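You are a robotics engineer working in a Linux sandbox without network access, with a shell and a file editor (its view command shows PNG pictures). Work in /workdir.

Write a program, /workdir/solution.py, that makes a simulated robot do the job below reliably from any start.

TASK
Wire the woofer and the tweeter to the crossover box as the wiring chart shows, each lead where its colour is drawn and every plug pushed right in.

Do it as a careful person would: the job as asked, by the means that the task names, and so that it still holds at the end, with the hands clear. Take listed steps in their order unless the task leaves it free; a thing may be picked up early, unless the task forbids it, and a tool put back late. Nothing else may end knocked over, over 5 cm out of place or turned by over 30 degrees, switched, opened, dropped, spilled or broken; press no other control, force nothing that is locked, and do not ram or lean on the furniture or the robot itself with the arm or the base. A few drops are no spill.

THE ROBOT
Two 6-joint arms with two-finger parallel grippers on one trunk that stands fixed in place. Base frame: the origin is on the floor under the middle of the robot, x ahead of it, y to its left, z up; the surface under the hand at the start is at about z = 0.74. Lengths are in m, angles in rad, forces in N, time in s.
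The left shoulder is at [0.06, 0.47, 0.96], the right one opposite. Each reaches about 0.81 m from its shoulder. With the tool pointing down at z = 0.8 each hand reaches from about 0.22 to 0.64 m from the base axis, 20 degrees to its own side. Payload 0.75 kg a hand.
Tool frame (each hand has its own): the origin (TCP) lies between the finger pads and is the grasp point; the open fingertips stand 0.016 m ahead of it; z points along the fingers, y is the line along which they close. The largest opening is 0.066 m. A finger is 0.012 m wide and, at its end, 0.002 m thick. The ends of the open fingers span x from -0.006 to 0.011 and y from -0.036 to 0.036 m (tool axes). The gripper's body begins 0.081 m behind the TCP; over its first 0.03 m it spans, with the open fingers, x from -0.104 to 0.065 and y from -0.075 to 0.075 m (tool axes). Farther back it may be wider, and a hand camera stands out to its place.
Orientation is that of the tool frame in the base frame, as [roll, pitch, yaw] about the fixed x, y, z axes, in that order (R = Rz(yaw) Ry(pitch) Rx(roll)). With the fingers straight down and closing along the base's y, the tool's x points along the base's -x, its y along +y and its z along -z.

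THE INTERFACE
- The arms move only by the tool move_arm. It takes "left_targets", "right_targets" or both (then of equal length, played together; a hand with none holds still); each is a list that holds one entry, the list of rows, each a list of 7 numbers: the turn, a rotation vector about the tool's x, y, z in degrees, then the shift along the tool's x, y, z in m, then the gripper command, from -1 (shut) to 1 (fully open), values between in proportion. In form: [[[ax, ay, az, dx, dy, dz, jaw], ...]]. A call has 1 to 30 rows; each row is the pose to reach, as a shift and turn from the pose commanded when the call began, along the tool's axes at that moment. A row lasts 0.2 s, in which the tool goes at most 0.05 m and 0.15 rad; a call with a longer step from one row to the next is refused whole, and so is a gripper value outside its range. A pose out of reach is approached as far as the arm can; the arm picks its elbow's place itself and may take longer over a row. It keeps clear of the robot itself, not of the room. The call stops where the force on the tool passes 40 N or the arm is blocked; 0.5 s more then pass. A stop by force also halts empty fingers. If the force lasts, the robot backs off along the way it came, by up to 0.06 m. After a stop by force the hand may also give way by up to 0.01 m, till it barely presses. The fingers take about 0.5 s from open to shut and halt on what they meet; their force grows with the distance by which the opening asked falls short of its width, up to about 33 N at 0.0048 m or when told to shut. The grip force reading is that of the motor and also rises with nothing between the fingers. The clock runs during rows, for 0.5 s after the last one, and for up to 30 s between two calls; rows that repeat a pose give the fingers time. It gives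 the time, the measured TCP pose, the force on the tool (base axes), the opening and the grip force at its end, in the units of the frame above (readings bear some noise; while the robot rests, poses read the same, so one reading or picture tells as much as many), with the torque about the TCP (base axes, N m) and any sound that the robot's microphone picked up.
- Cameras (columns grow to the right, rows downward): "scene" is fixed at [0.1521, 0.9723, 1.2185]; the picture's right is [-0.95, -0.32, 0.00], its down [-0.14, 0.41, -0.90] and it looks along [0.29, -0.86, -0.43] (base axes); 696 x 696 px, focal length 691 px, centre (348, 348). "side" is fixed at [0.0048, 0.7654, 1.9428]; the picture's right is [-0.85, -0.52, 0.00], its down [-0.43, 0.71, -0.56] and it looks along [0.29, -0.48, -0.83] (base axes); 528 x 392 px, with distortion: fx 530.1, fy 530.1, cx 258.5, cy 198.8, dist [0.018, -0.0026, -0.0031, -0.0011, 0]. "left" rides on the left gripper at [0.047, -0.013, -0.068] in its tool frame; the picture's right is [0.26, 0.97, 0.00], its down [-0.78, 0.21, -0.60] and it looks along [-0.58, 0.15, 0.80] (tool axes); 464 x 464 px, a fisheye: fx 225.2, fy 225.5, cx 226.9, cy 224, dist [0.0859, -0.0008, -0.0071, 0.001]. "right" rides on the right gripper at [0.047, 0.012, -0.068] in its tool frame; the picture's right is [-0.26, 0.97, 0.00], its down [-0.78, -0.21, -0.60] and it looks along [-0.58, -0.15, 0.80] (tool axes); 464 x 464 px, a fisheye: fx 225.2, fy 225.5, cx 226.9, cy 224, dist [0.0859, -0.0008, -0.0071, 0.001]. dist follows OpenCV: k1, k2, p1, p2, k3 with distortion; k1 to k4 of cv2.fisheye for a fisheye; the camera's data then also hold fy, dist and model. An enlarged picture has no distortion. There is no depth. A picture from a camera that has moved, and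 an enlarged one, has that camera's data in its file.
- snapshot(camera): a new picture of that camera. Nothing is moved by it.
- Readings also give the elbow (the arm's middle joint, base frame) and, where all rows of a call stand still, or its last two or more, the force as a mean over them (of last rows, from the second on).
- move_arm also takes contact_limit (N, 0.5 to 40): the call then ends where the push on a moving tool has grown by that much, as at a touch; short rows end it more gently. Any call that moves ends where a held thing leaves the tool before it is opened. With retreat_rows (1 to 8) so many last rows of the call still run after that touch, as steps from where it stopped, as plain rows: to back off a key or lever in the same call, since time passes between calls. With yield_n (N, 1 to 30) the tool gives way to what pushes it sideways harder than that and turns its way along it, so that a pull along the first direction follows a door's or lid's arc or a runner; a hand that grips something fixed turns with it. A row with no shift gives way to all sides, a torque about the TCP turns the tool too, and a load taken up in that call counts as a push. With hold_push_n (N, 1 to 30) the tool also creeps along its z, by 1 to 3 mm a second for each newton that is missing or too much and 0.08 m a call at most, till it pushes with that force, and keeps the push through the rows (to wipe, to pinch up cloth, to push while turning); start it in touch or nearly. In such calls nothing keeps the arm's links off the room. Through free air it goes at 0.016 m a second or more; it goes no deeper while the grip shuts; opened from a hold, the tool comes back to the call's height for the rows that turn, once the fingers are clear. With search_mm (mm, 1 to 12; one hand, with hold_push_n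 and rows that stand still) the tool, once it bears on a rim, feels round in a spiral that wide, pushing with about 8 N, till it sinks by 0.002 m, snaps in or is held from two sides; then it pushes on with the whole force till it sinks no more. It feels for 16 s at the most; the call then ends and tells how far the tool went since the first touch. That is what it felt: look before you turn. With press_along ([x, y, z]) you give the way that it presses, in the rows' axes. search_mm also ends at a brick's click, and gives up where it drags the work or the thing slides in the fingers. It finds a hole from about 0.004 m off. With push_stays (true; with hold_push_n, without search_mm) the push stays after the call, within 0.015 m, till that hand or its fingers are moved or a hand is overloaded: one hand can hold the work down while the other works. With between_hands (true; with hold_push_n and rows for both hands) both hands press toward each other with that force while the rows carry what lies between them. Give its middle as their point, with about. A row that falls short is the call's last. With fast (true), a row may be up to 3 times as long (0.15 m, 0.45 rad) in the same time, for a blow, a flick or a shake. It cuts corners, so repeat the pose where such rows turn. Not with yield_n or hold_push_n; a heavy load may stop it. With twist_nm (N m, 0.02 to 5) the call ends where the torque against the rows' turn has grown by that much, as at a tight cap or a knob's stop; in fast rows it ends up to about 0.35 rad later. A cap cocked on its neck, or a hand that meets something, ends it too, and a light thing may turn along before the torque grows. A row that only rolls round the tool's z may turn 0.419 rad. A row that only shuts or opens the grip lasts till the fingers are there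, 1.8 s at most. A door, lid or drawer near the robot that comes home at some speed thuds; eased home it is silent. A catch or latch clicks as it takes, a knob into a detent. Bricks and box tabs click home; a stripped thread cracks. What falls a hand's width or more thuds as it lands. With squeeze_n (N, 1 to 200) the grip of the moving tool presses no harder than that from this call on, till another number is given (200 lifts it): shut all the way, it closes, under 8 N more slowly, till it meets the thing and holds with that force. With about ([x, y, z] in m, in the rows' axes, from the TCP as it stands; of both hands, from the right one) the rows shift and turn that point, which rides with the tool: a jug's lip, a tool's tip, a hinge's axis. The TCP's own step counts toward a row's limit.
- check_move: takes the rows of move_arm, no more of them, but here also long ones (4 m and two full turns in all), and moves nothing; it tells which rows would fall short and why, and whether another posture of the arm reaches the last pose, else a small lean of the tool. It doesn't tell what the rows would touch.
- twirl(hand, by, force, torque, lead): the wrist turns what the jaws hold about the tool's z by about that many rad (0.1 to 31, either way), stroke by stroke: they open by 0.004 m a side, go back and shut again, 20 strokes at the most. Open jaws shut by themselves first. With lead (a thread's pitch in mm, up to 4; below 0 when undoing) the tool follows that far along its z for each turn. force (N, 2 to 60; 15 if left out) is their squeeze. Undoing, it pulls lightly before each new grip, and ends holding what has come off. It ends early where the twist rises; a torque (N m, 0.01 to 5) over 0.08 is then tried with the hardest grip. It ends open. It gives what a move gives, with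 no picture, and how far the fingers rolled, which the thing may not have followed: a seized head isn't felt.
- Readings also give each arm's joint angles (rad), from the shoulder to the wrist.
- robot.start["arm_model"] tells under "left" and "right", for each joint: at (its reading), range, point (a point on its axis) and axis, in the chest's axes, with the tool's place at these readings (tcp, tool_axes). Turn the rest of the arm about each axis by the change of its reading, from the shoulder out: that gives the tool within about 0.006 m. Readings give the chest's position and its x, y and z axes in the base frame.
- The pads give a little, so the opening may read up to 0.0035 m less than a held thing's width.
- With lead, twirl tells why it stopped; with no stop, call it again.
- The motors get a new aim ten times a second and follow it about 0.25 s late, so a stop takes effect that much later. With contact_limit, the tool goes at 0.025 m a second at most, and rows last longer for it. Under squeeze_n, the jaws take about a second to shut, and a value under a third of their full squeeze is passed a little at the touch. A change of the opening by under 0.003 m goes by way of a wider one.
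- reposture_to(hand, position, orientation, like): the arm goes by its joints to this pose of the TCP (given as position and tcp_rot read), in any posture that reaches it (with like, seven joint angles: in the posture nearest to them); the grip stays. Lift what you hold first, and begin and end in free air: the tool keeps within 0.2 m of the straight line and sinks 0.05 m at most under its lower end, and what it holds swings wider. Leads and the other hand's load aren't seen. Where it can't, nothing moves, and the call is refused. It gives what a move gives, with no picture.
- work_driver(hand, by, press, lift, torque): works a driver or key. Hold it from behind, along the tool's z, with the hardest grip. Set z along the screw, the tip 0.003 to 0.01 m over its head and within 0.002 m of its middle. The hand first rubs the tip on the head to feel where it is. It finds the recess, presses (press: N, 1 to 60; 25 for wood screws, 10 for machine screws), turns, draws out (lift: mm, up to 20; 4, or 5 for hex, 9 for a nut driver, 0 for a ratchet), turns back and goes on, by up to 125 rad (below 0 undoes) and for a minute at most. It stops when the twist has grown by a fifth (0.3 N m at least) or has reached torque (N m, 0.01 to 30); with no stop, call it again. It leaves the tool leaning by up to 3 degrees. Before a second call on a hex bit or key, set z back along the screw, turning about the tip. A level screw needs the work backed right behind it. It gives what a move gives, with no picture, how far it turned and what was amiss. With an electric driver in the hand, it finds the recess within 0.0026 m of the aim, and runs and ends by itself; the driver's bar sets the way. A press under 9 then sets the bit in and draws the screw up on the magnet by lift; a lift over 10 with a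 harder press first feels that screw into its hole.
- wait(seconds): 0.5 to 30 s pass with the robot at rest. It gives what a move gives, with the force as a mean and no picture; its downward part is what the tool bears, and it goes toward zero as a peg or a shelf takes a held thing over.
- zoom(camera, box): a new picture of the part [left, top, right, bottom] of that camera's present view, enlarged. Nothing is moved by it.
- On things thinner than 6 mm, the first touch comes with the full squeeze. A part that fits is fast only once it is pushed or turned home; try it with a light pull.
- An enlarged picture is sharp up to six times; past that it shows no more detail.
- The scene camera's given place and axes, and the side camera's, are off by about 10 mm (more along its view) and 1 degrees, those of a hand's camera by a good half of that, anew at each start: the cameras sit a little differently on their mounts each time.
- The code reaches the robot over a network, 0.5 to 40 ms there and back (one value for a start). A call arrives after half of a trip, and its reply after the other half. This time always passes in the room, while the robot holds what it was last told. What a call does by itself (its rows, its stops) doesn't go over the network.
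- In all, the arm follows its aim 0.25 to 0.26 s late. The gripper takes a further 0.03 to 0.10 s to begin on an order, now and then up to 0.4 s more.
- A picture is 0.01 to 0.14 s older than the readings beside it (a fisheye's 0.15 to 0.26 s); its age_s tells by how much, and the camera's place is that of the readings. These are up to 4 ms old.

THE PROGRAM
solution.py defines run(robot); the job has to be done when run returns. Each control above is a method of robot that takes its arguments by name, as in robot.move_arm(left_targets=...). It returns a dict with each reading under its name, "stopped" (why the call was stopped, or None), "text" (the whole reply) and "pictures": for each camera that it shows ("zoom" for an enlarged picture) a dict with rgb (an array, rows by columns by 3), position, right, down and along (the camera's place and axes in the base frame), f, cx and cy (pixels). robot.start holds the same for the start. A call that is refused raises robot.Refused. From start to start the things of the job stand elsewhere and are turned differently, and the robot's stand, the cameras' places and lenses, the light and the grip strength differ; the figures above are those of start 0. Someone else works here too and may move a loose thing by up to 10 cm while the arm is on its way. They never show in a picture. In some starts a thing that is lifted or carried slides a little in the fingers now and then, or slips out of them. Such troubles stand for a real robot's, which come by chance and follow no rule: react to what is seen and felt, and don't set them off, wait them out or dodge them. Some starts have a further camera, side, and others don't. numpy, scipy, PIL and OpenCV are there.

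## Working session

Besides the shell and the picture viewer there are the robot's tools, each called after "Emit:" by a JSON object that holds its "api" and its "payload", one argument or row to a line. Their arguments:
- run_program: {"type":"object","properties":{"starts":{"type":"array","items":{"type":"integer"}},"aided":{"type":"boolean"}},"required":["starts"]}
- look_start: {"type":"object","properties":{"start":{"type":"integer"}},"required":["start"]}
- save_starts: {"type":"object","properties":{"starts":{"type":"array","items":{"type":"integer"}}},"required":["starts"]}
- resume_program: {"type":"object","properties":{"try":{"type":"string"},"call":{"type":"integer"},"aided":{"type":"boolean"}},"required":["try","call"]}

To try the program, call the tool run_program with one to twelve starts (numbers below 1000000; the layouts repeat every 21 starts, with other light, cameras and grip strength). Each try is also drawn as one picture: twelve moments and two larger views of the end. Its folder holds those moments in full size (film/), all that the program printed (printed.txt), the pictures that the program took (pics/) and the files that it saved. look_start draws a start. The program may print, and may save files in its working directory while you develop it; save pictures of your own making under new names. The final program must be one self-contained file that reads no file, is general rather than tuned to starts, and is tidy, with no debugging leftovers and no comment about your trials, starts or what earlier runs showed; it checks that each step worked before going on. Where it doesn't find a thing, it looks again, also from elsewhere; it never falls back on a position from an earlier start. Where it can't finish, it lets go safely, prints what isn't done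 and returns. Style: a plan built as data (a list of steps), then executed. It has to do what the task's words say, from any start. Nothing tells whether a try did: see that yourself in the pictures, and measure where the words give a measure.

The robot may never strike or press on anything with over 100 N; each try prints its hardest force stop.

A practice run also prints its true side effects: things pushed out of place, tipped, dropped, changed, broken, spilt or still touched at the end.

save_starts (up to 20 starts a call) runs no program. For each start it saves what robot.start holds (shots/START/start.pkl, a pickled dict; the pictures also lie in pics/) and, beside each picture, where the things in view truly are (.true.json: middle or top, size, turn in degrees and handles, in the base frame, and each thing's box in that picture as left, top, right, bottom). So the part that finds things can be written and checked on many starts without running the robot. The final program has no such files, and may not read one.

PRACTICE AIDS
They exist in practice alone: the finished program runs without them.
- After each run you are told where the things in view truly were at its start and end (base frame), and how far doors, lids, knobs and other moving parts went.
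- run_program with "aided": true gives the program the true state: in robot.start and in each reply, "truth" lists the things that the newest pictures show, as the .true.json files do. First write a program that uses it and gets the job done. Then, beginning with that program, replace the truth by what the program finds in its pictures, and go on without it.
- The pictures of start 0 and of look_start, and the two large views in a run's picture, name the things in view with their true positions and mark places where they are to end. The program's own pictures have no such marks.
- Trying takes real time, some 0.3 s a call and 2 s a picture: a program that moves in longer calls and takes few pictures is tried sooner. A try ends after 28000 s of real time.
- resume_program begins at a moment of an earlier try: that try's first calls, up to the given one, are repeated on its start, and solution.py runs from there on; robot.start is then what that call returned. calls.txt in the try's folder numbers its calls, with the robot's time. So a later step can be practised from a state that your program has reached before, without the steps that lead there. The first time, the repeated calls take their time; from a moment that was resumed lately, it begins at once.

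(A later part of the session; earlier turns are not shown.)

```bash
cd /workdir/dev; cat a_vision.py
```

```text
from collections import Counter, namedtuple
from dataclasses import dataclass
from functools import cache

import cv2
import numpy as np
from scipy.optimize import least_squares
from scipy.spatial.transform import Rotation

MM = 0.001
DEG = np.pi / 180
TABLE = 0.74


class Trouble(Exception):
    """A step did not work; the text says what was seen or felt."""


# ---------------------------------------------------------------- poses


def pose(shift=(0, 0, 0), turn=(0, 0, 0)):
    """A 4x4 pose from a shift and a rotation vector."""
    T = np.eye(4)
    T[:3, :3] = cv2.Rodrigues(np.array(turn, float))[0]
    T[:3, 3] = shift
    return T


def inv(T):
    return np.linalg.inv(T)


def apply(T, points):
    return np.asarray(points) @ T[:3, :3].T + T[:3, 3]


def turn_of(T):
    return Rotation.from_matrix(T[:3, :3]).as_rotvec()


def yaw_of(T):
    return np.arctan2(T[1, 0], T[0, 0])


def level(position, yaw):
    return pose(position, (0, 0, yaw))


def apart(first, second):
    return np.linalg.norm(first[:3, 3] - second[:3, 3])


def unit(v):
    return v / (np.linalg.norm(v, axis=-1, keepdims=True) + 1e-12)


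def grid(*axes):
    return np.stack(np.meshgrid(*axes, indexing="ij"), -1).reshape(-1, len(axes))


def span(reach, step):
    n = int(round(reach / step))
    return np.arange(-n, n + 1) * step


# ---------------------------------------------------------------- pictures


class View:
    """One picture, its lens, and the camera's pose in the room."""

    def __init__(self, picture, place):
        rgb = picture["rgb"].astype(np.float32)
        lit = rgb[rgb[..., 1] >= np.percentile(rgb[..., 1], 55)] + 1
        self.rgb = rgb / np.median(lit / lit[:, 1:2], 0)
        self.place, self.maps = place, {}
        self.focal = np.array([picture["f"], picture.get("fy", picture["f"])])
        self.centre = np.array([picture["cx"], picture["cy"]])
        self.fisheye = picture["dist"] if picture.get("model") == "fisheye" else None
        self.hidden = np.zeros(self.rgb.shape[:2], np.float32)
        if self.fisheye is not None:
            rows, columns = np.indices(self.hidden.shape)
            self.hidden[np.hypot(columns - self.centre[0], rows - self.centre[1]) > 1.19 * self.focal[0]] = 1

    def pixels(self, points):
        """Pixels of points given in the camera's frame."""
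        if self.fisheye is None:
            return points[..., :2] / np.maximum(points[..., 2:], 1e-4) * self.focal + self.centre
        radius = np.hypot(points[..., 0], points[..., 1]) + 1e-12
        angle = np.arctan2(radius, points[..., 2])
        bent = angle * np.polyval([*self.fisheye[::-1], 1], np.minimum(angle, 1.3) ** 2)
        return points[..., :2] * (bent / radius)[..., None] * self.focal + self.centre

    def project(self, points):
        return self.pixels(apply(inv(self.place), points))

    def ray(self, pixel):
        """The unit direction, in the room, in which a pixel looks."""
        flat = (np.asarray(pixel, float) - self.centre) / self.focal
        if self.fisheye is not None:
            bent = angle = np.linalg.norm(flat) + 1e-9
            for _ in range(8):
                angle = bent / np.polyval([*self.fisheye[::-1], 1], angle ** 2)
            flat = flat * np.tan(min(angle, 1.5)) / bent
        return self.place[:3, :3] @ unit(np.r_[flat, 1])

    def channel(self, weights):
        if weights not in self.maps:
            self.maps[weights] = cv2.GaussianBlur(self.rgb @ np.array(weights, np.float32), (0, 0), 0.9)
        return self.maps[weights]

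    def tint(self, colour):
        if colour not in self.maps:
            self.maps[colour] = tint(self.rgb, colour)
        return self.maps[colour]


def sample(image, pixels):
    """Image values at an array of pixels; NaN outside the picture."""
    flat = (pixels - 0.5).astype(np.float32).reshape(-1, 2)
    rows = np.resize(flat, (len(flat) // 1024 + 1, 1024, 2))
    values = cv2.remap(image, rows, None, cv2.INTER_LINEAR, borderValue=(np.nan,) * 4)
    return values.reshape(-1, *image.shape[2:])[:len(flat)].reshape(pixels.shape[:-1] + image.shape[2:])


def hull_mask(view, solids, margin=0):
    """The pixels covered by convex solids, each given by its corners in the room."""
    mask = np.zeros(view.rgb.shape[:2], np.uint8)
    for corners in solids:
        between = (corners[:, None] + corners[None]).reshape(-1, 3) / 2
        pixels = np.clip(view.project(between) - 0.5, -3000, 3000)
        cv2.fillConvexPoly(mask, cv2.convexHull(np.round(pixels).astype(np.int32)), 1)
    return cv2.dilate(mask, np.ones((2 * margin + 1,) * 2, np.uint8)).astype(np.float32)


def find_edges(image, pixels, normals, reach, contrast):
    """Along each normal, the place of the steepest rise within reach, and whether there is one."""
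    steps = np.arange(-reach - 1, reach + 1.01, 0.5)
    profile = sample(image, pixels[:, None] + steps[None, :, None] * normals[:, None])
    rise = np.nan_to_num(profile[:, 2:] - profile[:, :-2])
    favour = 1 - 0.4 * (steps[2:-2] / reach) ** 2
    best = np.argmax(rise[:, 1:-1] * favour, axis=1) + 1
    before, peak, after = (rise[np.arange(len(rise)), best + k] for k in (-1, 0, 1))
    nudge = np.clip(0.5 * (before - after) / np.minimum(before - 2 * peak + after, -1e-6), -1, 1)
    found = (peak > contrast) & (peak >= 0.97 * np.maximum(before, after))
    return pixels + (steps[best + 1] + 0.5 * nudge)[:, None] * normals, found


class Fit:
    """A model's pose, refined until its outline lies on the picture's edges.

    outline(T) yields (points, pixel normals, image) for the model at pose T; the image rises
    across the edge along the normals. The pose is start @ pose(x), with spread as the prior on x.
    """

    def __init__(self, view, outline, start, spread, reaches, first=None, contrast=3.0):
        spread = np.array(spread, float)
        x = np.zeros(6) if first is None else np.array(first, float)
        to_camera = inv(view.place) @ start
        for reach in reaches:
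            T = start @ pose(x[:3], x[3:])
            parts = []
            for points, normals, image in outline(T):
                pixels = view.project(apply(T, points))
                seen = sample(view.hidden, pixels) < 0.5
                edges, found = find_edges(image, pixels, normals, reach, contrast)
                parts.append((points, normals, edges, seen, found & seen))
            points, normals, edges, seen, found = (np.concatenate(p) for p in zip(*parts))

            def misses(x):
                return np.sum((view.pixels(apply(to_camera @ pose(x[:3], x[3:]), points)) - edges) * normals, 1)

            for _ in range(4):
                miss = misses(x)
                slope = np.stack([(misses(x + step) - miss) / 1e-6 for step in np.eye(6) * 1e-6], 1)
                weight = found / (1 + (miss / (0.3 * reach)) ** 2) ** 2 / max(0.3 * reach, 0.8) ** 2
                knowledge = slope.T @ (slope * weight[:, None]) + np.diag(spread ** -2)
                x = x - np.linalg.solve(knowledge, slope.T @ (weight * miss) + x / spread ** 2)
        self.pose = start @ pose(x[:3], x[3:])
        self.change = x
        self.points, self.seen = points, seen
        self.good = found & (np.abs(misses(x)) < 0.45 * reaches[-1])
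        self.share = self.good.sum() / max(seen.sum(), 1)
        self.covariance = np.linalg.inv(knowledge)


def flat_normals(view, T, points, tangents, outward):
    """Pixel normals of model edges, pointing the way that outward does."""
    at = view.project(apply(T, points))
    along = view.project(apply(T, points + 1e-4 * tangents)) - at
    normals = unit(np.c_[along[:, 1], -along[:, 0]])
    away = view.project(apply(T, points + 1e-4 * outward)) - at
    return normals * np.sign(np.sum(normals * away, 1))[:, None]


# ---------------------------------------------------------------- the fingers

# One finger in the tool frame, y counted outward from its pad: three straight edges of its
# outline with the side on which they are free, and two convex solids that cover it.
FINGER_EDGES = MM * np.array([[[8.64, 0, 16.04], [-1.1, 0, 16.04]],
                              [[-1.1, 0, 16.04], [-17.37, 4.38, -30.7]],
                              [[13.15, 11.24, -5.7], [8.64, 2.15, 16.04]]])
FINGER_FREE = np.array([[0, -1, 0], [0, -1, 0], [0, 1, 1]])
FINGER_SOLIDS = [MM * np.array([[8.64, 0, 16], [-1.1, 0, 16], [8.64, 2.2, 16], [-1.1, 2.2, 16], [-25.5, 6.6, -54],
                                [-25.5, 24, -54], [19.5, 4.8, -36], [19.5, 23, -36]]),
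                 MM * np.array([[x, y, z] for x, z in ((19, -33), (26, -38), (29, -45), (29, -53), (24, -64), (14, -80),
                                                       (-22, -80), (-25, -52))
                                for y in (0.1 * (16 - z), 23.5)])]


def both_fingers(points, opening):
    right = points + [0, opening / 2, 0]
    return [right, right * [1, -1, 1]]


def finger_solids(tool, opening):
    return [apply(tool, s) for solid in FINGER_SOLIDS for s in both_fingers(solid, opening)]


def calibrate_mount(picture, nominal, opening):
    """The camera's true pose in the tool frame, from where the fingers show; None if they don't."""
    view = View(picture, np.eye(4))
    image = view.channel((0.34, 0.33, 0.33))
    ends = np.concatenate(both_fingers(FINGER_EDGES, opening))
    share = np.linspace(0.12, 0.88, 14)[None, :, None]
    on_tool = (ends[:, :1] * (1 - share) + ends[:, 1:] * share).reshape(-1, 3)
    points = apply(inv(nominal), on_tool)
    tangents = np.repeat(unit(ends[:, 1] - ends[:, 0]), 14, 0) @ nominal[:3, :3]
    outward = np.repeat(np.r_[FINGER_FREE, FINGER_FREE * [1, -1, 1]], 14, 0) @ nominal[:3, :3]

    def outline(T):
        return [(points, flat_normals(view, T, points, tangents, outward), image)]

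    shifts = grid(span(12 * MM, MM), span(12 * MM, MM), span(21 * MM, 1.5 * MM))
    pixels = view.pixels(points[None] + shifts[:, None])
    step = outline(np.eye(4))[0][1] * view.focal[0] / 110
    score = np.nansum(np.clip(sample(image, pixels + step) - sample(image, pixels - step), -50, 50), 1)
    fit = Fit(view, outline, np.eye(4), [6 * MM] * 3 + [0.5 * DEG] * 3, (6, 3, 2, 1.5),
              first=np.r_[shifts[np.argmax(score)], 0, 0, 0])
    return nominal @ inv(fit.pose) if fit.share > 0.7 else None


# ---------------------------------------------------------------- a pair of sockets

# The pair's frame lies on the panel midway between its sockets: x into the box, y left, z up.
SOCKET_HEIGHT = 0.039
SOCKET_SIDE = 26 * MM
DISC = 11 * MM


def pair_marks():
    """Points and outward normals on the two discs and on the + and - printed under them."""
    points, outward = [], []
    for side in (1, -1):
        for angle in np.linspace(0, 2 * np.pi, 48, endpoint=False):
            outward.append(np.array([0, np.cos(angle), np.sin(angle)]))
            points.append([0, side * SOCKET_SIDE, 0] + DISC * outward[-1])
        middle = np.array([0, side * SOCKET_SIDE, -24 * MM])
        y, z = np.eye(3)[1:]
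        for along, across in ((y, z), (z, y))[:2 if side > 0 else 1]:
            for s in (1, -1):
                for t in (-4.8, -3, 3, 4.8):
                    points.append(middle + MM * (t * along + 1.3 * s * across))
                    outward.append(s * across)
                for t in (-0.3, 0.3):
                    points.append(middle + MM * (6 * s * along + t * across))
                    outward.append(s * along)
    return np.array(points), np.array(outward)


MARKS, MARKS_OUT = pair_marks()
ON_RED_DISC = np.arange(len(MARKS)) < 48


def pair_scores(view, poses, gap=1.3 * MM):
    """How well each pose lays the pair's marks on dark-to-light edges, from 0 to 1."""
    in_camera = inv(view.place) @ poses

    def at(points):
        return view.pixels(points @ in_camera[:, :3, :3].transpose(0, 2, 1) + in_camera[:, None, :3, 3])

    rgb = cv2.GaussianBlur(view.rgb, (0, 0), 0.7) + 8
    inner, outer = sample(rgb, at(MARKS - gap * MARKS_OUT)), sample(rgb, at(MARKS + gap * MARKS_OUT))
    edge = np.clip(np.log(outer[..., 1] / inner[..., 1]) / 0.45, -1, 1)
    red = np.log(inner[..., 0] / inner[..., 1] * outer[..., 1] / outer[..., 0]) > 0.35
    edge = np.where(red == ON_RED_DISC, edge, np.minimum(edge, 0))
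    seen = sample(view.hidden, at(MARKS)) < 0.5
    return np.nansum(edge * seen, 1) / np.maximum(seen.sum(1), 0.4 * len(MARKS))


def fit_pair(view, guess, spread, first=None):
    image = view.channel((0, 1, 0))
    tangents = np.cross(MARKS_OUT, [1, 0, 0])
    scale = view.focal[0] / np.linalg.norm(guess[:3, 3] - view.place[:3, 3])

    def outline(T):
        return [(MARKS, flat_normals(view, T, MARKS, tangents, MARKS_OUT), image)]

    reaches = [max(r * MM * scale, 1.5) for r in (2.5, 1.5, 0.8, 0.4, 0.3)]
    return Fit(view, outline, guess, spread, reaches, first)


def find_pairs(view):
    """Every pair of sockets that the picture shows, as fits."""
    rgb = cv2.GaussianBlur(view.rgb, (0, 0), 0.7) + 8
    red = (rgb[..., 0] > 1.9 * rgb[..., 1]) & (rgb[..., 0] > 1.7 * rgb[..., 2]) & (view.hidden < 0.5)
    eye, fits = view.place[:3, 3], []
    for contour in cv2.findContours(red.astype(np.uint8), cv2.RETR_EXTERNAL, cv2.CHAIN_APPROX_NONE)[0]:
        if cv2.contourArea(contour) < 25:
            continue
        middle, sizes, _ = cv2.minAreaRect(contour)
        ray = view.ray(np.add(middle, 0.5))
        width = np.linalg.norm(view.ray(np.add(middle, [0.5 + max(sizes) / 2, 0.5])) - ray) * 2
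        if min(sizes) < 0.3 * max(sizes) or ray[0] < 0.2:
            continue
        poses = []
        for distance in 2 * DISC / width * np.exp(span(0.3, 0.04)):
            spot = eye + distance * ray
            if abs(spot[2] - TABLE - SOCKET_HEIGHT) < 0.02 + 0.1 * distance:
                poses += [level(spot, yaw) @ pose(turn=(roll, 0, 0)) @ pose((0, -SOCKET_SIDE, 0))
                          for yaw in span(30 * DEG, 7.5 * DEG) for roll in span(6 * DEG, 2 * DEG)]
        if not poses:
            continue
        scores = pair_scores(view, np.array(poses))
        if scores.max() > 0.4:
            fit = fit_pair(view, poses[np.argmax(scores)], [0.03] * 3 + [6 * DEG, 6 * DEG, 15 * DEG])
            if fit.good.sum() > 0.55 * len(MARKS):
                fits.append(fit)
    return fits


# ---------------------------------------------------------------- a plug

# The plug's frame lies in the middle of its barrel: x along the pin, z up.
PIN = 18 * MM
FRONT = 15 * MM
TIP = np.array([FRONT + PIN, 0, 0])
HALF_WIDTH = 6 * MM
GOLD = (-0.5, -0.5, 1)
# Channel weights in which each colour is darker than the table.
COLOURS = {"red": (-1, 0.5, 0.5), "black": (0.34, 0.33, 0.33), "yellow": GOLD, "blue": (0.8, 0.2, -1)}


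def ring(x, radius, squareness=2.0):
    angle = np.linspace(0, 2 * np.pi, 24, endpoint=False)
    c, s = np.cos(angle), np.sin(angle)
    r = radius / (np.abs(c) ** squareness + np.abs(s) ** squareness) ** (1 / squareness)
    return MM * np.c_[np.full(24, x), r * c, r * s]


PLUG_SOLIDS = [np.r_[ring(15, 5.3, 4), ring(14.3, 6, 4), ring(-14.3, 6, 4), ring(-15, 5.3, 4)],
               np.r_[ring(-15, 3.8), ring(-25, 2.7)],
               np.r_[ring(15, 1.7), ring(31.5, 1.7), ring(33, 1.0)]]
CABLE_END = np.r_[ring(-21, 2.2), ring(-27, 3.5)]


def plug_outline(view, colour, pin=True):
    """The outline function of a plug: the rim of the union of its barrel, sleeve and pin."""
    images = [view.channel(COLOURS[colour])] * 2 + [view.channel(GOLD)] * pin

    def outline(T):
        corners = [view.project(apply(T, solid)).astype(np.float32) for solid in [*PLUG_SOLIDS, CABLE_END]]
        rims = [cv2.convexHull(c, returnPoints=False)[:, 0] for c in corners]
        parts = []
        for k, (solid, image) in enumerate(zip(PLUG_SOLIDS, images)):
            loop = np.r_[rims[k], rims[k][0]]
            way = np.r_[0, np.cumsum(np.linalg.norm(np.diff(corners[k][loop], axis=0), axis=1))]
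            marks = np.linspace(0, way[-1], (90, 36, 44)[k], endpoint=False) + 1e-3
            side = np.searchsorted(way, marks) - 1
            share = ((marks - way[side]) / np.diff(way)[side])[:, None]
            points = solid[loop[side]] * (1 - share) + solid[loop[side + 1]] * share
            along = corners[k][loop[side + 1]] - corners[k][loop[side]]
            normals = unit(np.c_[along[:, 1], -along[:, 0]])
            pixels = view.project(apply(T, points))
            free = np.array([all(cv2.pointPolygonTest(corners[j][rims[j]], tuple(p), True) < -1.5
                                 for j in range(len(corners)) if j != k) for p in pixels])
            parts.append((points[free], normals[free], image))
        return parts

    return outline


def fit_plug(view, colour, guess, spread, first=None, pin=True):
    scale = view.focal[0] / np.linalg.norm(guess[:3, 3] - view.place[:3, 3])
    reaches = [max(r * MM * scale, 1.5) for r in (2, 1.3, 0.8, 0.6, 0.5)]
    return Fit(view, plug_outline(view, colour, pin), guess, spread, reaches, first, contrast=1.5)


def track_plug(view, colour, guess, shifts, turns, spread, pin=True):
    """A fit of a plug that lies near the guess, begun at the best of so many shifts and turns in its own frame."""
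    scale = view.focal[0] / np.linalg.norm(guess[:3, 3] - view.place[:3, 3])
    outline, best = plug_outline(view, colour, pin), (-np.inf, None)
    for turn in turns:
        T, score = guess @ pose(turn=turn), 0
        for points, normals, image in outline(T):
            pixels = view.project(apply(T, points)[None] + (shifts @ guess[:3, :3].T)[:, None])
            step = normals * max(0.7 * MM * scale, 1.0)
            rise = np.nan_to_num(sample(image, pixels + step) - sample(image, pixels - step))
            score += np.sum(np.tanh(rise / 15) * (sample(view.hidden, pixels) < 0.5), 1)
        if score.max() > best[0]:
            best = score.max(), np.r_[shifts[np.argmax(score)], turn]
    return fit_plug(view, colour, guess, spread, best[1], pin)


def tint(rgb, colour):
    """How much each pixel looks like a colour, from 0 to 1. For black only differences count: 1 is much darker."""
    r, g, b = np.moveaxis(np.nan_to_num(rgb, nan=200) + 8, -1, 0)
    if colour == "black":
        top = np.maximum(np.maximum(r, g), b)
        coloured = np.clip(4 - 6 * np.minimum(np.minimum(r, g), b) / top, 0, 1)
        return ((1 - coloured) * np.log(260 / top) / 0.5).astype(np.float32)
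    if colour == "red":
        value = np.minimum(0.74 - np.maximum(g, b) / r, b / g - 0.65)
    elif colour == "yellow":
        value = np.minimum(0.8 - b / g, g / r - 0.66)
    else:
        value = 0.78 - r / b
    return np.clip(0.5 + 5 * value, 0, 1).astype(np.float32)


def best_plug_pose(view, colour, poses, shifts):
    """The score, up to about 1, and the pose at which a plug's outline best parts its colour from the rest."""
    scale = view.focal[0] / np.linalg.norm(poses[0][:3, 3] - view.place[:3, 3])
    body, gold = view.tint(colour), view.tint("yellow")
    outline, best = plug_outline(view, colour), (-1, None)
    fan = np.c_[grid(np.arange(0, 12, 3), span(6, 1.5)), np.zeros(36)].reshape(4, 9, 3) * MM
    for T in poses:
        score = 0
        for (points, normals, _), image, gap in zip(outline(T), (body, body, gold), (2.0, 1.8, 1.5)):
            pixels = view.project(apply(T, points)[None] + shifts[:, None])
            step = normals * max(gap * MM * scale, 1.0)
            drop = np.clip(np.nan_to_num(sample(image, pixels - step) - sample(image, pixels + step)), -1, 1)
            score += np.sum(drop * (sample(view.hidden, pixels) < 0.5), 1) / 130
        T = pose(shifts[np.argmax(score)]) @ T
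        behind, ahead = (np.nan_to_num(sample(body, view.project(apply(T, fan + [x, 0, 0])))).max(1).mean()
                         for x in (-41 * MM, 41 * MM))
        score = score.max() + 0.15 * np.clip(behind - ahead, -1, 1)
        if score > best[0]:
            best = score, T
    return best


def find_bars(image, step):
    """The (index, direction) of the barrel-sized bars that stand out in a map of the table."""
    for operation, size in ((cv2.MORPH_OPEN, 3), (cv2.MORPH_CLOSE, 5), (cv2.MORPH_OPEN, 7)):
        image = cv2.morphologyEx(image, operation, cv2.getStructuringElement(cv2.MORPH_ELLIPSE, (size, size)))
    cells = grid(span(21 * MM, step), span(21 * MM, step))
    yaws, responses = np.arange(0, 180, 15) * DEG, []
    for yaw in yaws:
        along, across = (cells @ level((0, 0, 0), yaw)[:2, :2]).T
        bars = [(np.abs(along) < 14 * MM) & (np.abs(across - side) < half)
                for side, half in ((0, 5 * MM), (14 * MM, 2.5 * MM), (-14 * MM, 2.5 * MM))]
        core, left, right = (cv2.filter2D(image, -1, (bar / bar.sum()).reshape(2 * [int(len(cells) ** 0.5)])) for bar in bars)
        responses.append(core - np.maximum(left, right))
    best = np.max(responses, 0)
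    best, bars = best * (best >= cv2.dilate(best, np.ones((9, 9), np.uint8))), []
    while best.max() > 0.3 and len(bars) < 8:
        row, column = np.unravel_index(np.argmax(best), best.shape)
        bars.append(((row, column), yaws[np.argmax([r[row, column] for r in responses])]))
        cv2.circle(best, (int(column), int(row)), int(16 * MM / step), 0, -1)
    return bars


def find_plugs(view, colours, on_bench):
    """The plugs that lie where on_bench(points) allows, as (colour, score, fit)."""
    step, height, eye = 1.5 * MM, TABLE + HALF_WIDTH, view.place[:3, 3]
    reach = span(1.5 * (eye[2] - height), step)
    spots = np.c_[grid(reach, reach) + eye[:2], np.full(len(reach) ** 2, height)].reshape(len(reach), -1, 3)
    pixels = view.project(spots)
    usable = (sample(view.hidden, pixels) < 0.5) & on_bench(spots.reshape(-1, 3)).reshape(len(reach), -1)
    if not usable.any():
        return []
    crop = np.ix_(*(np.flatnonzero(usable.any(axis)) for axis in (1, 0)))
    spots, from_above, found = spots[crop], sample(view.rgb, pixels[crop]), []
    shifts = grid(span(7.5 * MM, 1.5 * MM), span(7.5 * MM, 1.5 * MM), [0])
    for colour in colours:
        for cell, direction in find_bars(tint(from_above, colour) * usable[crop], step):
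            yaws = direction + np.r_[span(22.5, 7.5), 180 + span(22.5, 7.5)] * DEG
            score, guess = best_plug_pose(view, colour, [level(spots[cell], yaw) for yaw in yaws], shifts)
            if score > 0.45:
                spread = [5 * MM, 5 * MM, 1.5 * MM, 3 * DEG, 2 * DEG, 10 * DEG]
                fit = fit_plug(view, colour, guess, spread)
                found.append((colour, 0.6 * score + 0.4 * fit.share, fit))
    return found


# ---------------------------------------------------------------- the chart


def read_chart(view, crossover):
    """The colour drawn at each socket from left to right, or None.

    A level line across the chart just under its sockets meets eight strokes, two of each colour.
    """
    across, up = span(0.24, MM)[::-1], np.arange(0.03, 0.35, MM)
    spots = apply(crossover, np.insert(grid(up, across)[:, ::-1], 0, 0.25, axis=1))
    pixels = view.project(spots).reshape(len(up), len(across), 2)
    rgb, clear = sample(view.rgb, pixels), sample(view.hidden, pixels) < 0.5
    tints = {colour: tint(rgb, colour) for colour in COLOURS}
    tints["black"] = 0.85 * cv2.morphologyEx(tints["black"], cv2.MORPH_TOPHAT, np.ones((15, 15), np.uint8))
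    strokes = {colour: (image > 0.5) & clear for colour, image in tints.items()}
    chromatic = np.any([mask for colour, mask in strokes.items() if colour != "black"], 0)
    strokes["black"] &= cv2.dilate(chromatic.astype(np.uint8), np.ones((5, 7), np.uint8)) == 0
    votes = Counter()
    for row in range(len(up)):
        met = []
        for colour, mask in strokes.items():
            ends = np.flatnonzero(np.diff(np.r_[0, mask[row], 0])).reshape(-1, 2)
            met += [(first, colour) for first, last in ends if 2 <= last - first <= 12]
        order = tuple(colour for _, colour in sorted(met))
        if sorted(order) == sorted(2 * list(COLOURS)):
            votes[order] += 1
    ranked = votes.most_common(2) + [(None, 0)] * 2
    return ranked[0][0] if ranked[0][1] >= max(4, 3 * ranked[1][1]) else None
```

```bash
cd /workdir/dev; cat z_dev.py tl.py show.py tools.py; sed -n 278,288p d_job.py; cat ../runs/015_start34/printed.txt; ls ../runs/015_start34 ../runs/015_start34/film
```

```text
#DEV-BEGIN
import pickle, traceback, copy
np.set_printoptions(linewidth=200, suppress=True, precision=1)
LOG = []
LAST = {}


def note(kind, **what):
    if "reply" in what:
        what["truth"] = what["reply"].get("truth")
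        what["reply"] = {k: v for k, v in what["reply"].items() if k not in ("pictures", "truth", "arm_model")}
    if "view" in what:
        what.pop("view")
        what.update(pic=LAST["pic"], truth=LAST["truth"])
    LOG.append(dict(kind=kind, call=LAST.get("n", 0), **copy.deepcopy(what)))


class Spy:
    def __init__(self, robot):
        self.r, self.start, self.Refused = robot, robot.start, robot.Refused

    def __getattr__(self, name):
        def call(**kw):
            reply = getattr(self.r, name)(**kw)
            LAST["n"] = LAST.get("n", 0) + 1
            if reply.get("pictures"):
                pic = dict(list(reply["pictures"].values())[0])
                pic["rgb"] = cv2.imencode(".png", pic["rgb"])[1]
                LAST.update(pic=pic, truth=reply.get("truth"))
            return reply
        return call


_run = run


def run(robot):
    note("start", start={k: v for k, v in robot.start.items() if k != "pictures"}, lens={s: {k: v for k, v in robot.start["pictures"][s].items() if k != "rgb"} for s in ("left", "right")})
    try:
        _run(Spy(robot))
    except Exception:
        print(traceback.format_exc())
    try:
        for cam in ("scene",):
            p = robot.snapshot(camera=cam)
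            note("end", truth=p.get("truth"))
    except Exception:
        pass
    pickle.dump(LOG, open("log.pkl", "wb"))
#DEV-END
"""tl.py RUN [first last]: a timeline of a run"""
from tools import *
run=sys.argv[1]
if not os.path.exists('/workdir/runs/'+run): run=os.path.basename(sorted(glob.glob('/workdir/runs/'+run+'*'))[-1])
L=loadlog(run)
a=int(sys.argv[2]) if len(sys.argv)>2 else 0; b=int(sys.argv[3]) if len(sys.argv)>3 else 10**6
full=len(sys.argv)>4
t=0; steps=[]
K=np.r_[[1000]*3,[57.3]*3]
def flush():
    global steps
    if steps:
        r=[e for e in steps if e['what']=='run']; p=[e for e in steps if e['what']=='push']
        if full:
            for e in steps: print('     ',e['call'],e['what'],(e['tip']*1000).round(1),e['force'].round(1),round(e.get('owed',0)*1000,1))
        elif p: print(f"    {steps[0]['call']}-{steps[-1]['call']} run->{(r[-1]['tip']*1000).round(1) if r else ''} push n={len(p)} end {(p[-1]['tip']*1000).round(1)} F {p[-1]['force'].round(0)} minFx {min(e['force'][0] for e in p):.0f} owed {p[-1]['owed']*1000:.1f}")
    steps=[]
for e in L:
    if e['kind']=='send': t=e['reply']['t']
    if not a<=e['call']<=b: continue
    k=e['kind']
    if k=='step' and e['what'] in('run','push'): steps.append(e); continue
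    if k in('send','go','look'):
        if k=='send' and e['reply']['stopped']: flush(); print('   ',e['call'],'STOP',e['reply']['stopped'][:100])
        continue
    flush()
    if k=='step': print(e['call'],f't={t:.0f}',e['name'])
    elif k=='trouble': print('   ',e['call'],'TROUBLE',e['text'][:150])
    elif k=='hold': print('   ',e['call'],'hold',e['side'],f"cost {e['cost']:.2f} lean {e['lean']*57.3:.0f} pitch {np.arctan2(e['plug'][2,0],-e['plug'][0,0])*57.3:.0f}")
    elif k=='fit' and (full or e['what'] in('gap',) or e['share']<0.7): print('   ',e['call'],e['what'],e.get('index',''),e.get('colour',''),f"{e['share']:.2f}",(e['change']*K).round(1))
    elif k=='lay': print('   ',e['call'],'lay',(e['at'][:3,3]*1000).round(),'->',(e['spot'][:2,3]*1000).round())
    elif k=='plugs' and full: print('   ',e['call'],'plugs',[(c,round(s,2),(T[:2,3]*1000).round(),round(np.arctan2(T[1,0],T[0,0])*57.3)) for c,s,T,_ in e['found']])
flush(); print('t',t)
"""show.py RUN first last [cols size]: the looks of a run with the fits made on them"""
from tools import *
from types import SimpleNamespace as S
g=ns('a_vision.py')
run=sys.argv[1]
if not os.path.exists('/workdir/runs/'+run): run=os.path.basename(sorted(glob.glob('/workdir/runs/'+run+'*'))[-1])
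L=loadlog(run)
sel=sys.argv[2]
cols=int(sys.argv[3]) if len(sys.argv)>3 else 4; size=int(sys.argv[4]) if len(sys.argv)>4 else 400
looks=[i for i,e in enumerate(L) if e['kind']=='look']
if ':' in sel:
    a,b=sel.split(':'); a=int(a or 0); b=int(b or 10**6)
    pick=looks[a:] if a<0 else [i for i in looks if a<=L[i]['call']<=b]
else: pick=[i for i in looks if str(L[i]['call']) in sel.split(',')]
ims=[]
for i in pick:
    e=L[i]; v=g['View'](pic_of(e),e['tool']@e['mount'])
    v.hidden+=g['hull_mask'](v,g['finger_solids'](e['tool'],e['opening']),1)
    fits=[];txt=f"{e['call']} {e['side']} op{e['opening']*1000:.1f}"
    for f in L[i+1:]:
        if f['kind']=='look': break
        if 'fits' in f:
            fits+=[S(pose=a,points=b,good=c,seen=d) for a,b,c,d in f['fits']]
            if f['kind']=='fit': txt+=f"\n{f['what']} {f['share']:.2f} "+(np.array2string(f['change']*np.r_[[1000]*3,[57.3]*3],precision=1) if 'change' in f else '')
            else: txt+='\n'+' '.join(f"{c} {s:.2f}/{sh:.2f}" for c,s,_,sh in f['found'])
    ims.append(draw(v,fits,hidden=v.hidden,text=txt,gamma=0.7,k=size/464))
montage(ims,min(cols,len(ims)),size)
print(len(ims),'pictures')
import sys, pickle, json, glob, os
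sys.path.insert(0,'/workdir/dev')
from PIL import Image
import numpy as np, cv2
np.set_printoptions(linewidth=200,suppress=True,precision=2)
def loadpic(path):
    p=json.load(open(path+'.json')); p['rgb']=np.array(Image.open(path+'.png').convert('RGB')); return p
def given(p):
    T=np.eye(4); u,_,v=np.linalg.svd(np.array([p['right'],p['down'],p['along']],float).T); T[:3,:3]=u@v; T[:3,3]=p['position']; return T
def montage(ims,cols,size=464,out='/workdir/tmp/m.jpg'):
    o=[]
    for im in ims:
        im=np.clip(im,0,255).astype(np.uint8)
        if im.ndim==2: im=np.dstack([im]*3)
        h,w=im.shape[:2]; k=size/max(h,w)
        im=cv2.resize(im,(int(w*k),int(h*k)),interpolation=cv2.INTER_AREA if k<1 else cv2.INTER_CUBIC)
        c=np.zeros((size,size,3),np.uint8); c[:im.shape[0],:im.shape[1]]=im; o.append(c)
    while len(o)%cols: o.append(np.zeros_like(o[0]))
    Image.fromarray(np.vstack([np.hstack(o[i:i+cols]) for i in range(0,len(o),cols)])).save(out,quality=88)
def draw(view,fits=(),hidden=None,text='',gamma=0.8,k=1):
    im=(255*np.clip(view.rgb/255,0,1)**gamma).astype(np.uint8).copy()
    if k!=1: im=cv2.resize(im,None,fx=k,fy=k,interpolation=cv2.INTER_CUBIC)
    if hidden is not None:
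        cv2.drawContours(im,[(c*k).astype(np.int32) for c in cv2.findContours((hidden>.5).astype(np.uint8),cv2.RETR_LIST,cv2.CHAIN_APPROX_NONE)[0]],-1,(255,0,255),1)
    for f in fits:
        q=view.project(f.points@f.pose[:3,:3].T+f.pose[:3,3])*k
        for p,g,s in zip(q,f.good,f.seen):
            if np.all(np.abs(p)<5000): cv2.circle(im,(int((p[0]-.5)*16),int((p[1]-.5)*16)),14,(0,255,0) if g else (255,128,0) if s else (0,200,255),-1,cv2.LINE_AA,4)
    for i,t in enumerate(text.split('\n')): cv2.putText(im,t,(3,13+14*i),0,0.42,(0,0,0),3); cv2.putText(im,t,(3,13+14*i),0,0.42,(255,255,0),1)
    return im
def loadlog(run):
    L=pickle.load(open(f'/workdir/runs/{run}/log.pkl','rb'))
    return L
def pic_of(e):
    p=dict(e['pic']); p['rgb']=cv2.imdecode(p['rgb'],1); return p
def ns(*parts):
    import types
    m=types.ModuleType('ns_'+str(len(sys.modules))); sys.modules[m.__name__]=m; g=m.__dict__; g['note']=lambda *a,**k:None
    for p in parts: exec(compile(open('/workdir/dev/'+p).read(),p,'exec'),g)
    return {k:v for k,v in g.items() if k[:2]!='__'}
def plot(series,xl,yl,title='',size=300,lines=False):
    im=np.full((size,size,3),255,np.uint8)
    f=lambda x,y:(int((x-xl[0])/(xl[1]-xl[0])*size),int(size-(y-yl[0])/(yl[1]-yl[0])*size))
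    cv2.line(im,f(0,yl[0]),f(0,yl[1]),(180,)*3); cv2.line(im,f(xl[0],0),f(xl[1],0),(180,)*3); cv2.rectangle(im,(0,0),(size-1,size-1),(0,0,0))
    cols=[(255,0,0),(0,0,255),(0,160,0),(200,120,0),(160,0,160),(0,160,160)]
    for k,(X,Y) in enumerate(series):
        P=[f(np.clip(x,*xl),np.clip(y,*yl)) for x,y in zip(X,Y)]
        for p in P: cv2.circle(im,p,2,cols[k%6],-1)
        if lines: cv2.polylines(im,[np.array(P)],False,cols[k%6])
    cv2.putText(im,title,(3,12),0,.4,(0,0,0)); return im
            view.hidden = fingers
            if fit.good.sum() < 45 or fit.share < 0.6:
                arm.go(shifted(arm.tool, (0, 0, 0.02)))
                continue
            moved = upright(fit.pose) @ inv(upright(pair))
            if index // 2 in (1, 2):
                self.pairs[3 - index // 2] = moved @ self.pairs[3 - index // 2]
            self.pairs[index // 2] = fit.pose
            if apart(pair, fit.pose) < 0.02:
                return view
            arm.travel(moved @ arm.tool, CLEAR)
the black plug in LOW -: no hand can take the black plug as it lies
the black plug in LOW -: no hand can take the black plug as it lies
the black plug in LOW -: no hand can take the black plug as it lies
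the black plug in LOW -: no hand can take the black plug as it lies
the yellow plug in HIGH +: no hand can take the yellow plug as it lies
the yellow plug in HIGH +: the left arm fell short
letting go: the left arm fell short
the yellow plug in HIGH +: the yellow plug is not where it lay
the yellow plug in HIGH +: the right arm fell short
the blue plug in HIGH -: not all blue plugs are in sight
the blue plug in HIGH -: not all blue plugs are in sight
the blue plug in HIGH -: not all blue plugs are in sight
the blue plug in HIGH -: not all blue plugs are in sight
the black plug in LOW -: the left arm stopped in row 6 (left hand): the force on the tool passed its limit at 50 N (the readings are from after the stop); the commanded pose is now the measured one
the black plug in LOW -: the black plug could not be made out
the black plug in LOW -: the black plug is not where it lay
the black plug in LOW -: the left arm fell short
the yellow plug in HIGH +: no hand can take the yellow plug as it lies
the yellow plug in HIGH +: no hand can take the yellow plug as it lies
the yellow plug in HIGH +: no hand can take the yellow plug as it lies
the yellow plug in HIGH +: no hand can take the yellow plug as it lies
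the blue plug in HIGH -: not all blue plugs are in sight
the blue plug in HIGH -: not all blue plugs are in sight
the blue plug in HIGH -: not all blue plugs are in sight
the blue plug in HIGH -: not all blue plugs are in sight
the black plug in LOW -: the left arm fell short
the black plug in LOW -: the left arm fell short
the black plug in LOW -: the left arm fell short
the black plug in LOW -: the left arm fell short
the yellow plug in HIGH +: no hand can take the yellow plug as it lies
the yellow plug in HIGH +: no hand can take the yellow plug as it lies
the yellow plug in HIGH +: no hand can take the yellow plug as it lies
the yellow plug in HIGH +: no hand can take the yellow plug as it lies
the blue plug in HIGH -: not all blue plugs are in sight
the blue plug in HIGH -: not all blue plugs are in sight
the blue plug in HIGH -: not all blue plugs are in sight
the blue plug in HIGH -: not all blue plugs are in sight
Not done: the plugs for LOW -, HIGH +, HIGH -
../runs/015_start34:
calls.txt
film
film.png
log.pkl
pics
printed.txt
solution.py

../runs/015_start34/film:
00_0s.png
01_94s.png
02_153s.png
03_304s.png
04_497s.png
05_848s.png
06_1046s.png
07_1443s.png
08_1784s.png
09_2442s.png
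10_2853s.png
11_3080s.png
```

```bash
cd /workdir/dev; python3 tl.py 015_start34 0 700 | head -120
```

```text
0 t=0 the hand cameras
4 t=8 the boxes
29 t=48 the chart
31 t=54 the leads
40 t=81 the red plug in woofer +
    43 hold left cost 0.19 lean -0 pitch 16
    59-77 run->[-1.7 -0.1  0.6] push n=15 end [19.5 -0.3 -2. ] F [-20.   2.   6.] minFx -20 owed 16.3
    82 gap 0  0.95 [-0.3  0.   0.   0.9  0.   0. ]
82 t=136 the black plug in woofer -
    84 hold left cost 0.09 lean -0 pitch 16
    100-118 run->[-1.1 -0.4  0.6] push n=15 end [17.8 -0.2 -1.3] F [-19.   3.   6.] minFx -19 owed 18.6
    123 gap 1  0.97 [-0.1  0.   0.  -0.6 -0.2  0.6]
123 t=186 the red plug in LOW +
    125 hold left cost 0.25 lean -0 pitch 16
    132 follow  red 0.51 [ 2.2  3.7  0.6 -0.5  1.   1.6]
    134 follow  red 0.55 [-0.3  3.6 -1.2  1.1  0.3  1.7]
    145-164 run->[-1.5  0.1  0.5] push n=16 end [18.2 -0.2 -1.5] F [-16.   6.   5.] minFx -19 owed 20.3
    169 gap 2  0.97 [-0.4  0.   0.1 -0.1 -0.   0.1]
169 t=240 the black plug in LOW -
    173 hold left cost 6.35 lean 0 pitch 8
    173 TROUBLE the black plug in LOW -: no hand can take the black plug as it lies
175 t=255 the black plug in LOW -
    177 hold left cost 7.90 lean 0 pitch 8
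    177 TROUBLE the black plug in LOW -: no hand can take the black plug as it lies
179 t=262 the black plug in LOW -
    181 hold left cost 8.08 lean 0 pitch 16
    181 TROUBLE the black plug in LOW -: no hand can take the black plug as it lies
183 t=269 the black plug in LOW -
    185 hold left cost 7.14 lean 0 pitch 8
    185 TROUBLE the black plug in LOW -: no hand can take the black plug as it lies
187 t=276 the blue plug in tweeter +
    190 hold right cost 0.09 lean 0 pitch 16
    206-222 run->[-0.7  0.7  0.6] push n=13 end [17.7  0.4 -1.2] F [-17.  -3.   7.] minFx -17 owed 14.1
    227 gap 6  0.98 [-0.1  0.1  0.   0.6  0.1 -0.4]
227 t=328 the yellow plug in HIGH +
    230 hold left cost 0.02 lean 0 pitch 8
    239 lay [419.  41. 792.] -> [359.  41.]
    247 hold left cost 8.49 lean -20 pitch 21
    247 TROUBLE the yellow plug in HIGH +: no hand can take the yellow plug as it lies
249 t=397 the yellow plug in HIGH +
    251 hold left cost 0.02 lean 0 pitch 8
    260 lay [354.  39. 795.] -> [264.  39.]
    262 TROUBLE the yellow plug in HIGH +: the left arm fell short
    263 lay [271.  47. 758.] -> [271.  47.]
    267 TROUBLE letting go: the left arm fell short
267 t=474 the yellow plug in HIGH +
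    273 hold left cost 0.49 lean -20 pitch 21
    277 follow  yellow 0.40 [ 2.2 -0.   0.8 -0.7  0.8 -3.2]
    280 follow  yellow 0.32 [-0.2 -0.2  1.  -0.9  0.7  0.4]
    280 TROUBLE the yellow plug in HIGH +: the yellow plug is not where it lay
282 t=506 the yellow plug in HIGH +
    284 hold left cost 0.02 lean 0 pitch 8
    288 follow  yellow 0.53 [-0.5 -0.   0.8 -1.   1.4 -1.7]
    291 follow  yellow 0.56 [-0.3 -0.1  0.3 -1.5  1.5  0.3]
    293 lay [271.  68. 795.] -> [271.  68.]
    300 hold right cost 0.26 lean 10 pitch 21
    305 TROUBLE the yellow plug in HIGH +: the right arm fell short
307 t=574 the yellow plug in tweeter -
    309 hold right cost 0.09 lean 0 pitch 16
    313 follow  yellow 0.59 [-0.3  0.1  0.5  0.9  0.6  0.1]
    316 follow  yellow 0.51 [ 0.1  0.2  0.3  0.1  0.5 -0.1]
    319 hold  yellow 0.63 [-0.6  0.1  1.4  1.7 -3.7 -0.2]
    324 hold  yellow 0.61 [ 0.1  0.1  0.   0.3 -0.1 -0.3]
    325-343 run->[-1.5  0.5  0.2] push n=15 end [19.3  0.5 -2. ] F [-17.  -1.   4.] minFx -17 owed 16.7
    348 gap 7  0.92 [-0.2  0.2  0.  -0.6 -0.1 -0.1]
348 t=626 the blue plug in HIGH -
    399 TROUBLE the blue plug in HIGH -: not all blue plugs are in sight
401 t=740 the blue plug in HIGH -
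    451 TROUBLE the blue plug in HIGH -: not all blue plugs are in sight
453 t=851 the blue plug in HIGH -
    503 TROUBLE the blue plug in HIGH -: not all blue plugs are in sight
505 t=961 the blue plug in HIGH -
    555 TROUBLE the blue plug in HIGH -: not all blue plugs are in sight
557 t=1071 a look at tweeter
    560 gap 6  1.00 [-0.1  0.1  0.  -2.7  0.3  0.1]
    560 gap 7  0.97 [-0.   0.1 -0.  -2.7  0.  -0.8]
560 t=1077 a look at HIGH
    562 gap 4  0.00 [ 0.  0.  0.  0. -0.  0.]
    562 gap 5  0.00 [ 0. -0.  0.  0.  0. -0.]
562 t=1080 a look at LOW
    565 gap 2  0.82 [ -1.1   0.1   0.  -45.8  -0.3   0.4]
    565 gap 3  0.05 [ -0.2   0.1   0.  -21.3   0.    0.1]
565 t=1090 a look at woofer
    567 gap 0  0.99 [-0.  -0.1 -0.  -1.2 -0.1  0.3]
    567 gap 1  0.85 [-0.3 -0.3  0.  -1.1  0.3  0.4]
567 t=1093 the red plug in woofer +
567 t=1093 the black plug in woofer -
567 t=1093 the red plug in LOW +
    569 gap 2  0.95 [-0.4  0.   0.  -1.2  0.  -0.1]
569 t=1096 the black plug in LOW -
    623 hold left cost 0.15 lean -10 pitch 16
    627 follow  black 0.44 [ 5.9 -8.6  0.6  0.4 -0.4  0.8]
    629 STOP stopped in row 6 (left hand): the force on the tool passed its limit at 50 N (the readings are from 
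    629 TROUBLE the black plug in LOW -: the left arm stopped in row 6 (left hand): the force on the tool passed its limit at 50 N (the readings are from after the st
631 t=1249 the black plug in LOW -
t 3079.5
```

View /workdir/runs/015_start34/film.png

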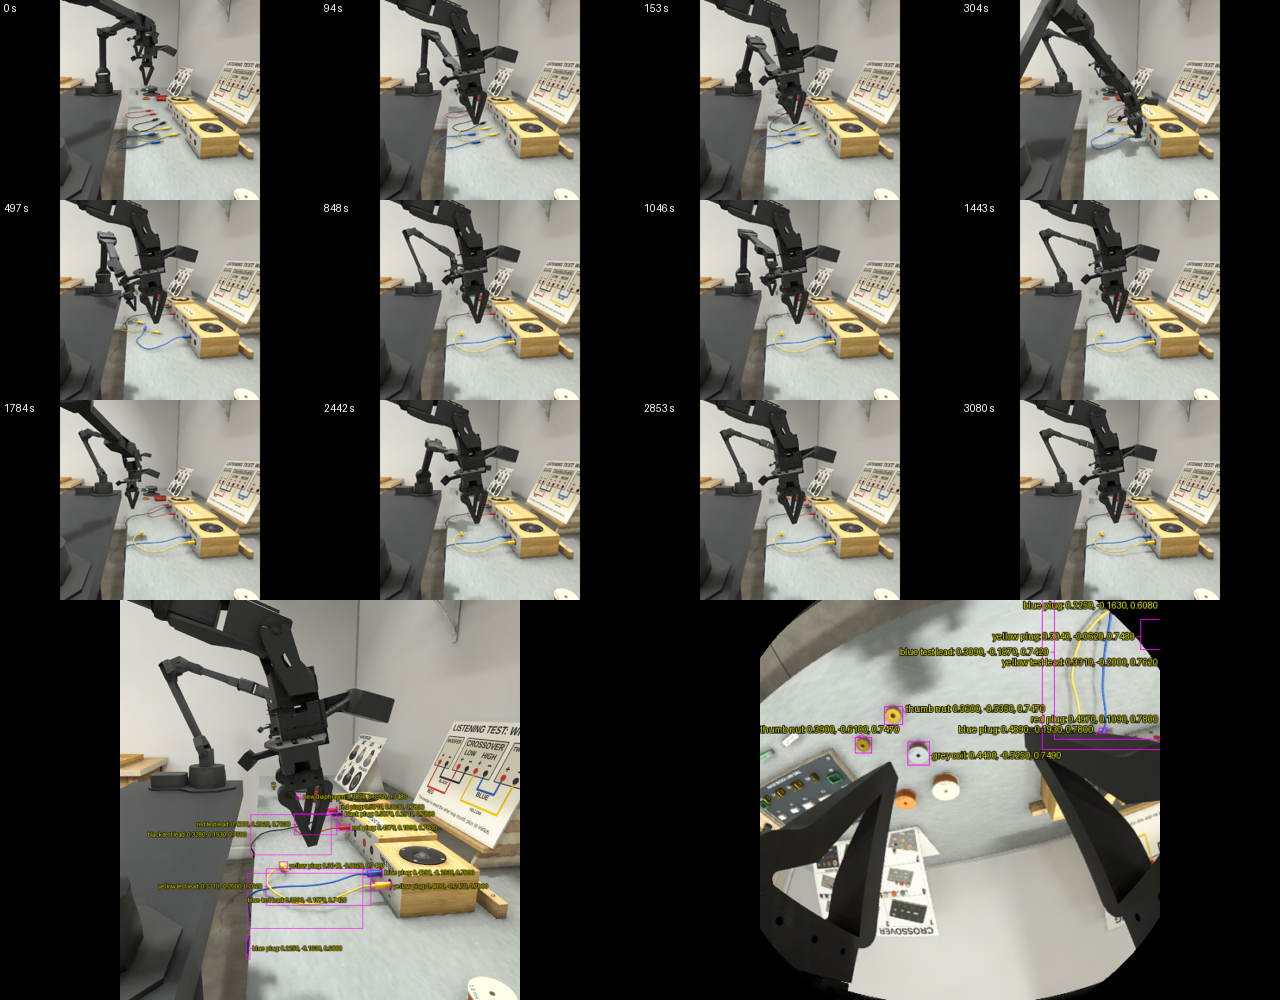

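```bash
cd /workdir/dev; python3 show.py 015_start34 33,35,37,39,125,171,173,189,229,230,246,251 4 450; python3 tl.py 015_start34 31 250 full | grep -E "plugs|lay|hold (left|right)"
```

```text
9 pictures
    33 plugs [('red', np.float64(0.92), array([373., 295.]), 15), ('red', np.float64(0.92), array([394., 217.]), 14)]
    35 plugs [('black', np.float64(0.82), array([428.,  56.]), 35), ('black', np.float64(0.84), array([394., 115.]), 32), ('yellow', np.float64(0.7), array([431., -22.]), 7), ('yellow', np.float64(0.8), array([433., -22.]), 7)]
    37 plugs [('yellow', np.float64(0.79), array([431., -22.]), 9), ('blue', np.float64(0.89), array([354., -80.]), 14), ('blue', np.float64(0.86), array([ 364., -157.]), 8)]
    40 plugs [('yellow', np.float64(0.8), array([430., -21.]), 8), ('yellow', np.float64(0.78), array([455., -97.]), 12)]
    43 plugs [('red', np.float64(0.97), array([372., 296.]), 15), ('red', np.float64(0.99), array([393., 218.]), 14)]
    43 hold left cost 0.19 lean -0 pitch 16
    84 plugs [('red', np.float64(0.96), array([399., 220.]), -20), ('black', np.float64(0.97), array([394., 115.]), 32), ('black', np.float64(0.73), array([424.,  53.]), 35)]
    84 hold left cost 0.09 lean -0 pitch 16
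    125 plugs [('red', np.float64(0.87), array([400., 219.]), -19), ('black', np.float64(0.55), array([382., 202.]), 45), ('black', np.float64(0.53), array([406.,  68.]), 169), ('black', np.float64(0.46), array([331., 234.]), 165)]
    125 hold left cost 0.25 lean -0 pitch 16
    171 plugs [('black', np.float64(0.78), array([477.,  53.]), -16), ('black', np.float64(0.42), array([326.,  36.]), -95), ('black', np.float64(0.37), array([361.,  71.]), -180), ('yellow', np.float64(0.92), array([455.,  42.]), -27)]
    173 plugs [('black', np.float64(0.86), array([476.,  53.]), -15), ('black', np.float64(0.58), array([440.,  60.]), -14), ('black', np.float64(0.4), array([433.,  42.]), -37), ('yellow', np.float64(0.66), array([452., -95.]), -26), ('yellow', np.float64(0.92), array([454.,  42.]), -27)]
    173 hold left cost 6.35 lean 0 pitch 8
    177 plugs [('black', np.float64(0.89), array([479.,  52.]), -14), ('black', np.float64(0.39), array([431.,  43.]), -37), ('black', np.float64(0.49), array([395.,  74.]), 162), ('yellow', np.float64(0.92), array([455.,  42.]), -27)]
    177 hold left cost 7.90 lean 0 pitch 8
    181 plugs [('black', np.float64(0.95), array([479.,  52.]), -14), ('black', np.float64(0.38), array([428.,  45.]), -35), ('black', np.float64(0.46), array([399.,  72.]), 157), ('black', np.float64(0.52), array([413.,  69.]), 163), ('yellow', np.float64(0.92), array([455.,  42.]), -27)]
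    181 hold left cost 8.08 lean 0 pitch 16
    185 plugs [('black', np.float64(0.92), array([479.,  53.]), -14), ('black', np.float64(0.56), array([440.,  60.]), -14), ('black', np.float64(0.54), array([390.,  76.]), 164), ('yellow', np.float64(0.93), array([455.,  43.]), -27)]
    185 hold left cost 7.14 lean 0 pitch 8
    190 plugs [('yellow', np.float64(0.85), array([453., -94.]), -24), ('blue', np.float64(0.86), array([355., -38.]), 26), ('blue', np.float64(0.92), array([ 364., -156.]), 9)]
    190 hold right cost 0.09 lean 0 pitch 16
    230 plugs [('black', np.float64(0.85), array([479.,  52.]), -14), ('black', np.float64(0.44), array([377.,  80.]), 173), ('yellow', np.float64(0.85), array([454.,  42.]), -27), ('blue', np.float64(0.62), array([351., -33.]), 43)]
    230 hold left cost 0.02 lean 0 pitch 8
    239 lay [419.  41. 792.] -> [359.  41.]
    246 plugs [('black', np.float64(0.69), array([384.,  63.]), 36), ('yellow', np.float64(0.89), array([387.,  44.]), -5), ('yellow', np.float64(0.65), array([437., -76.]), -13), ('blue', np.float64(1.02), array([351., -31.]), 61)]
    247 hold left cost 8.49 lean -20 pitch 21
```

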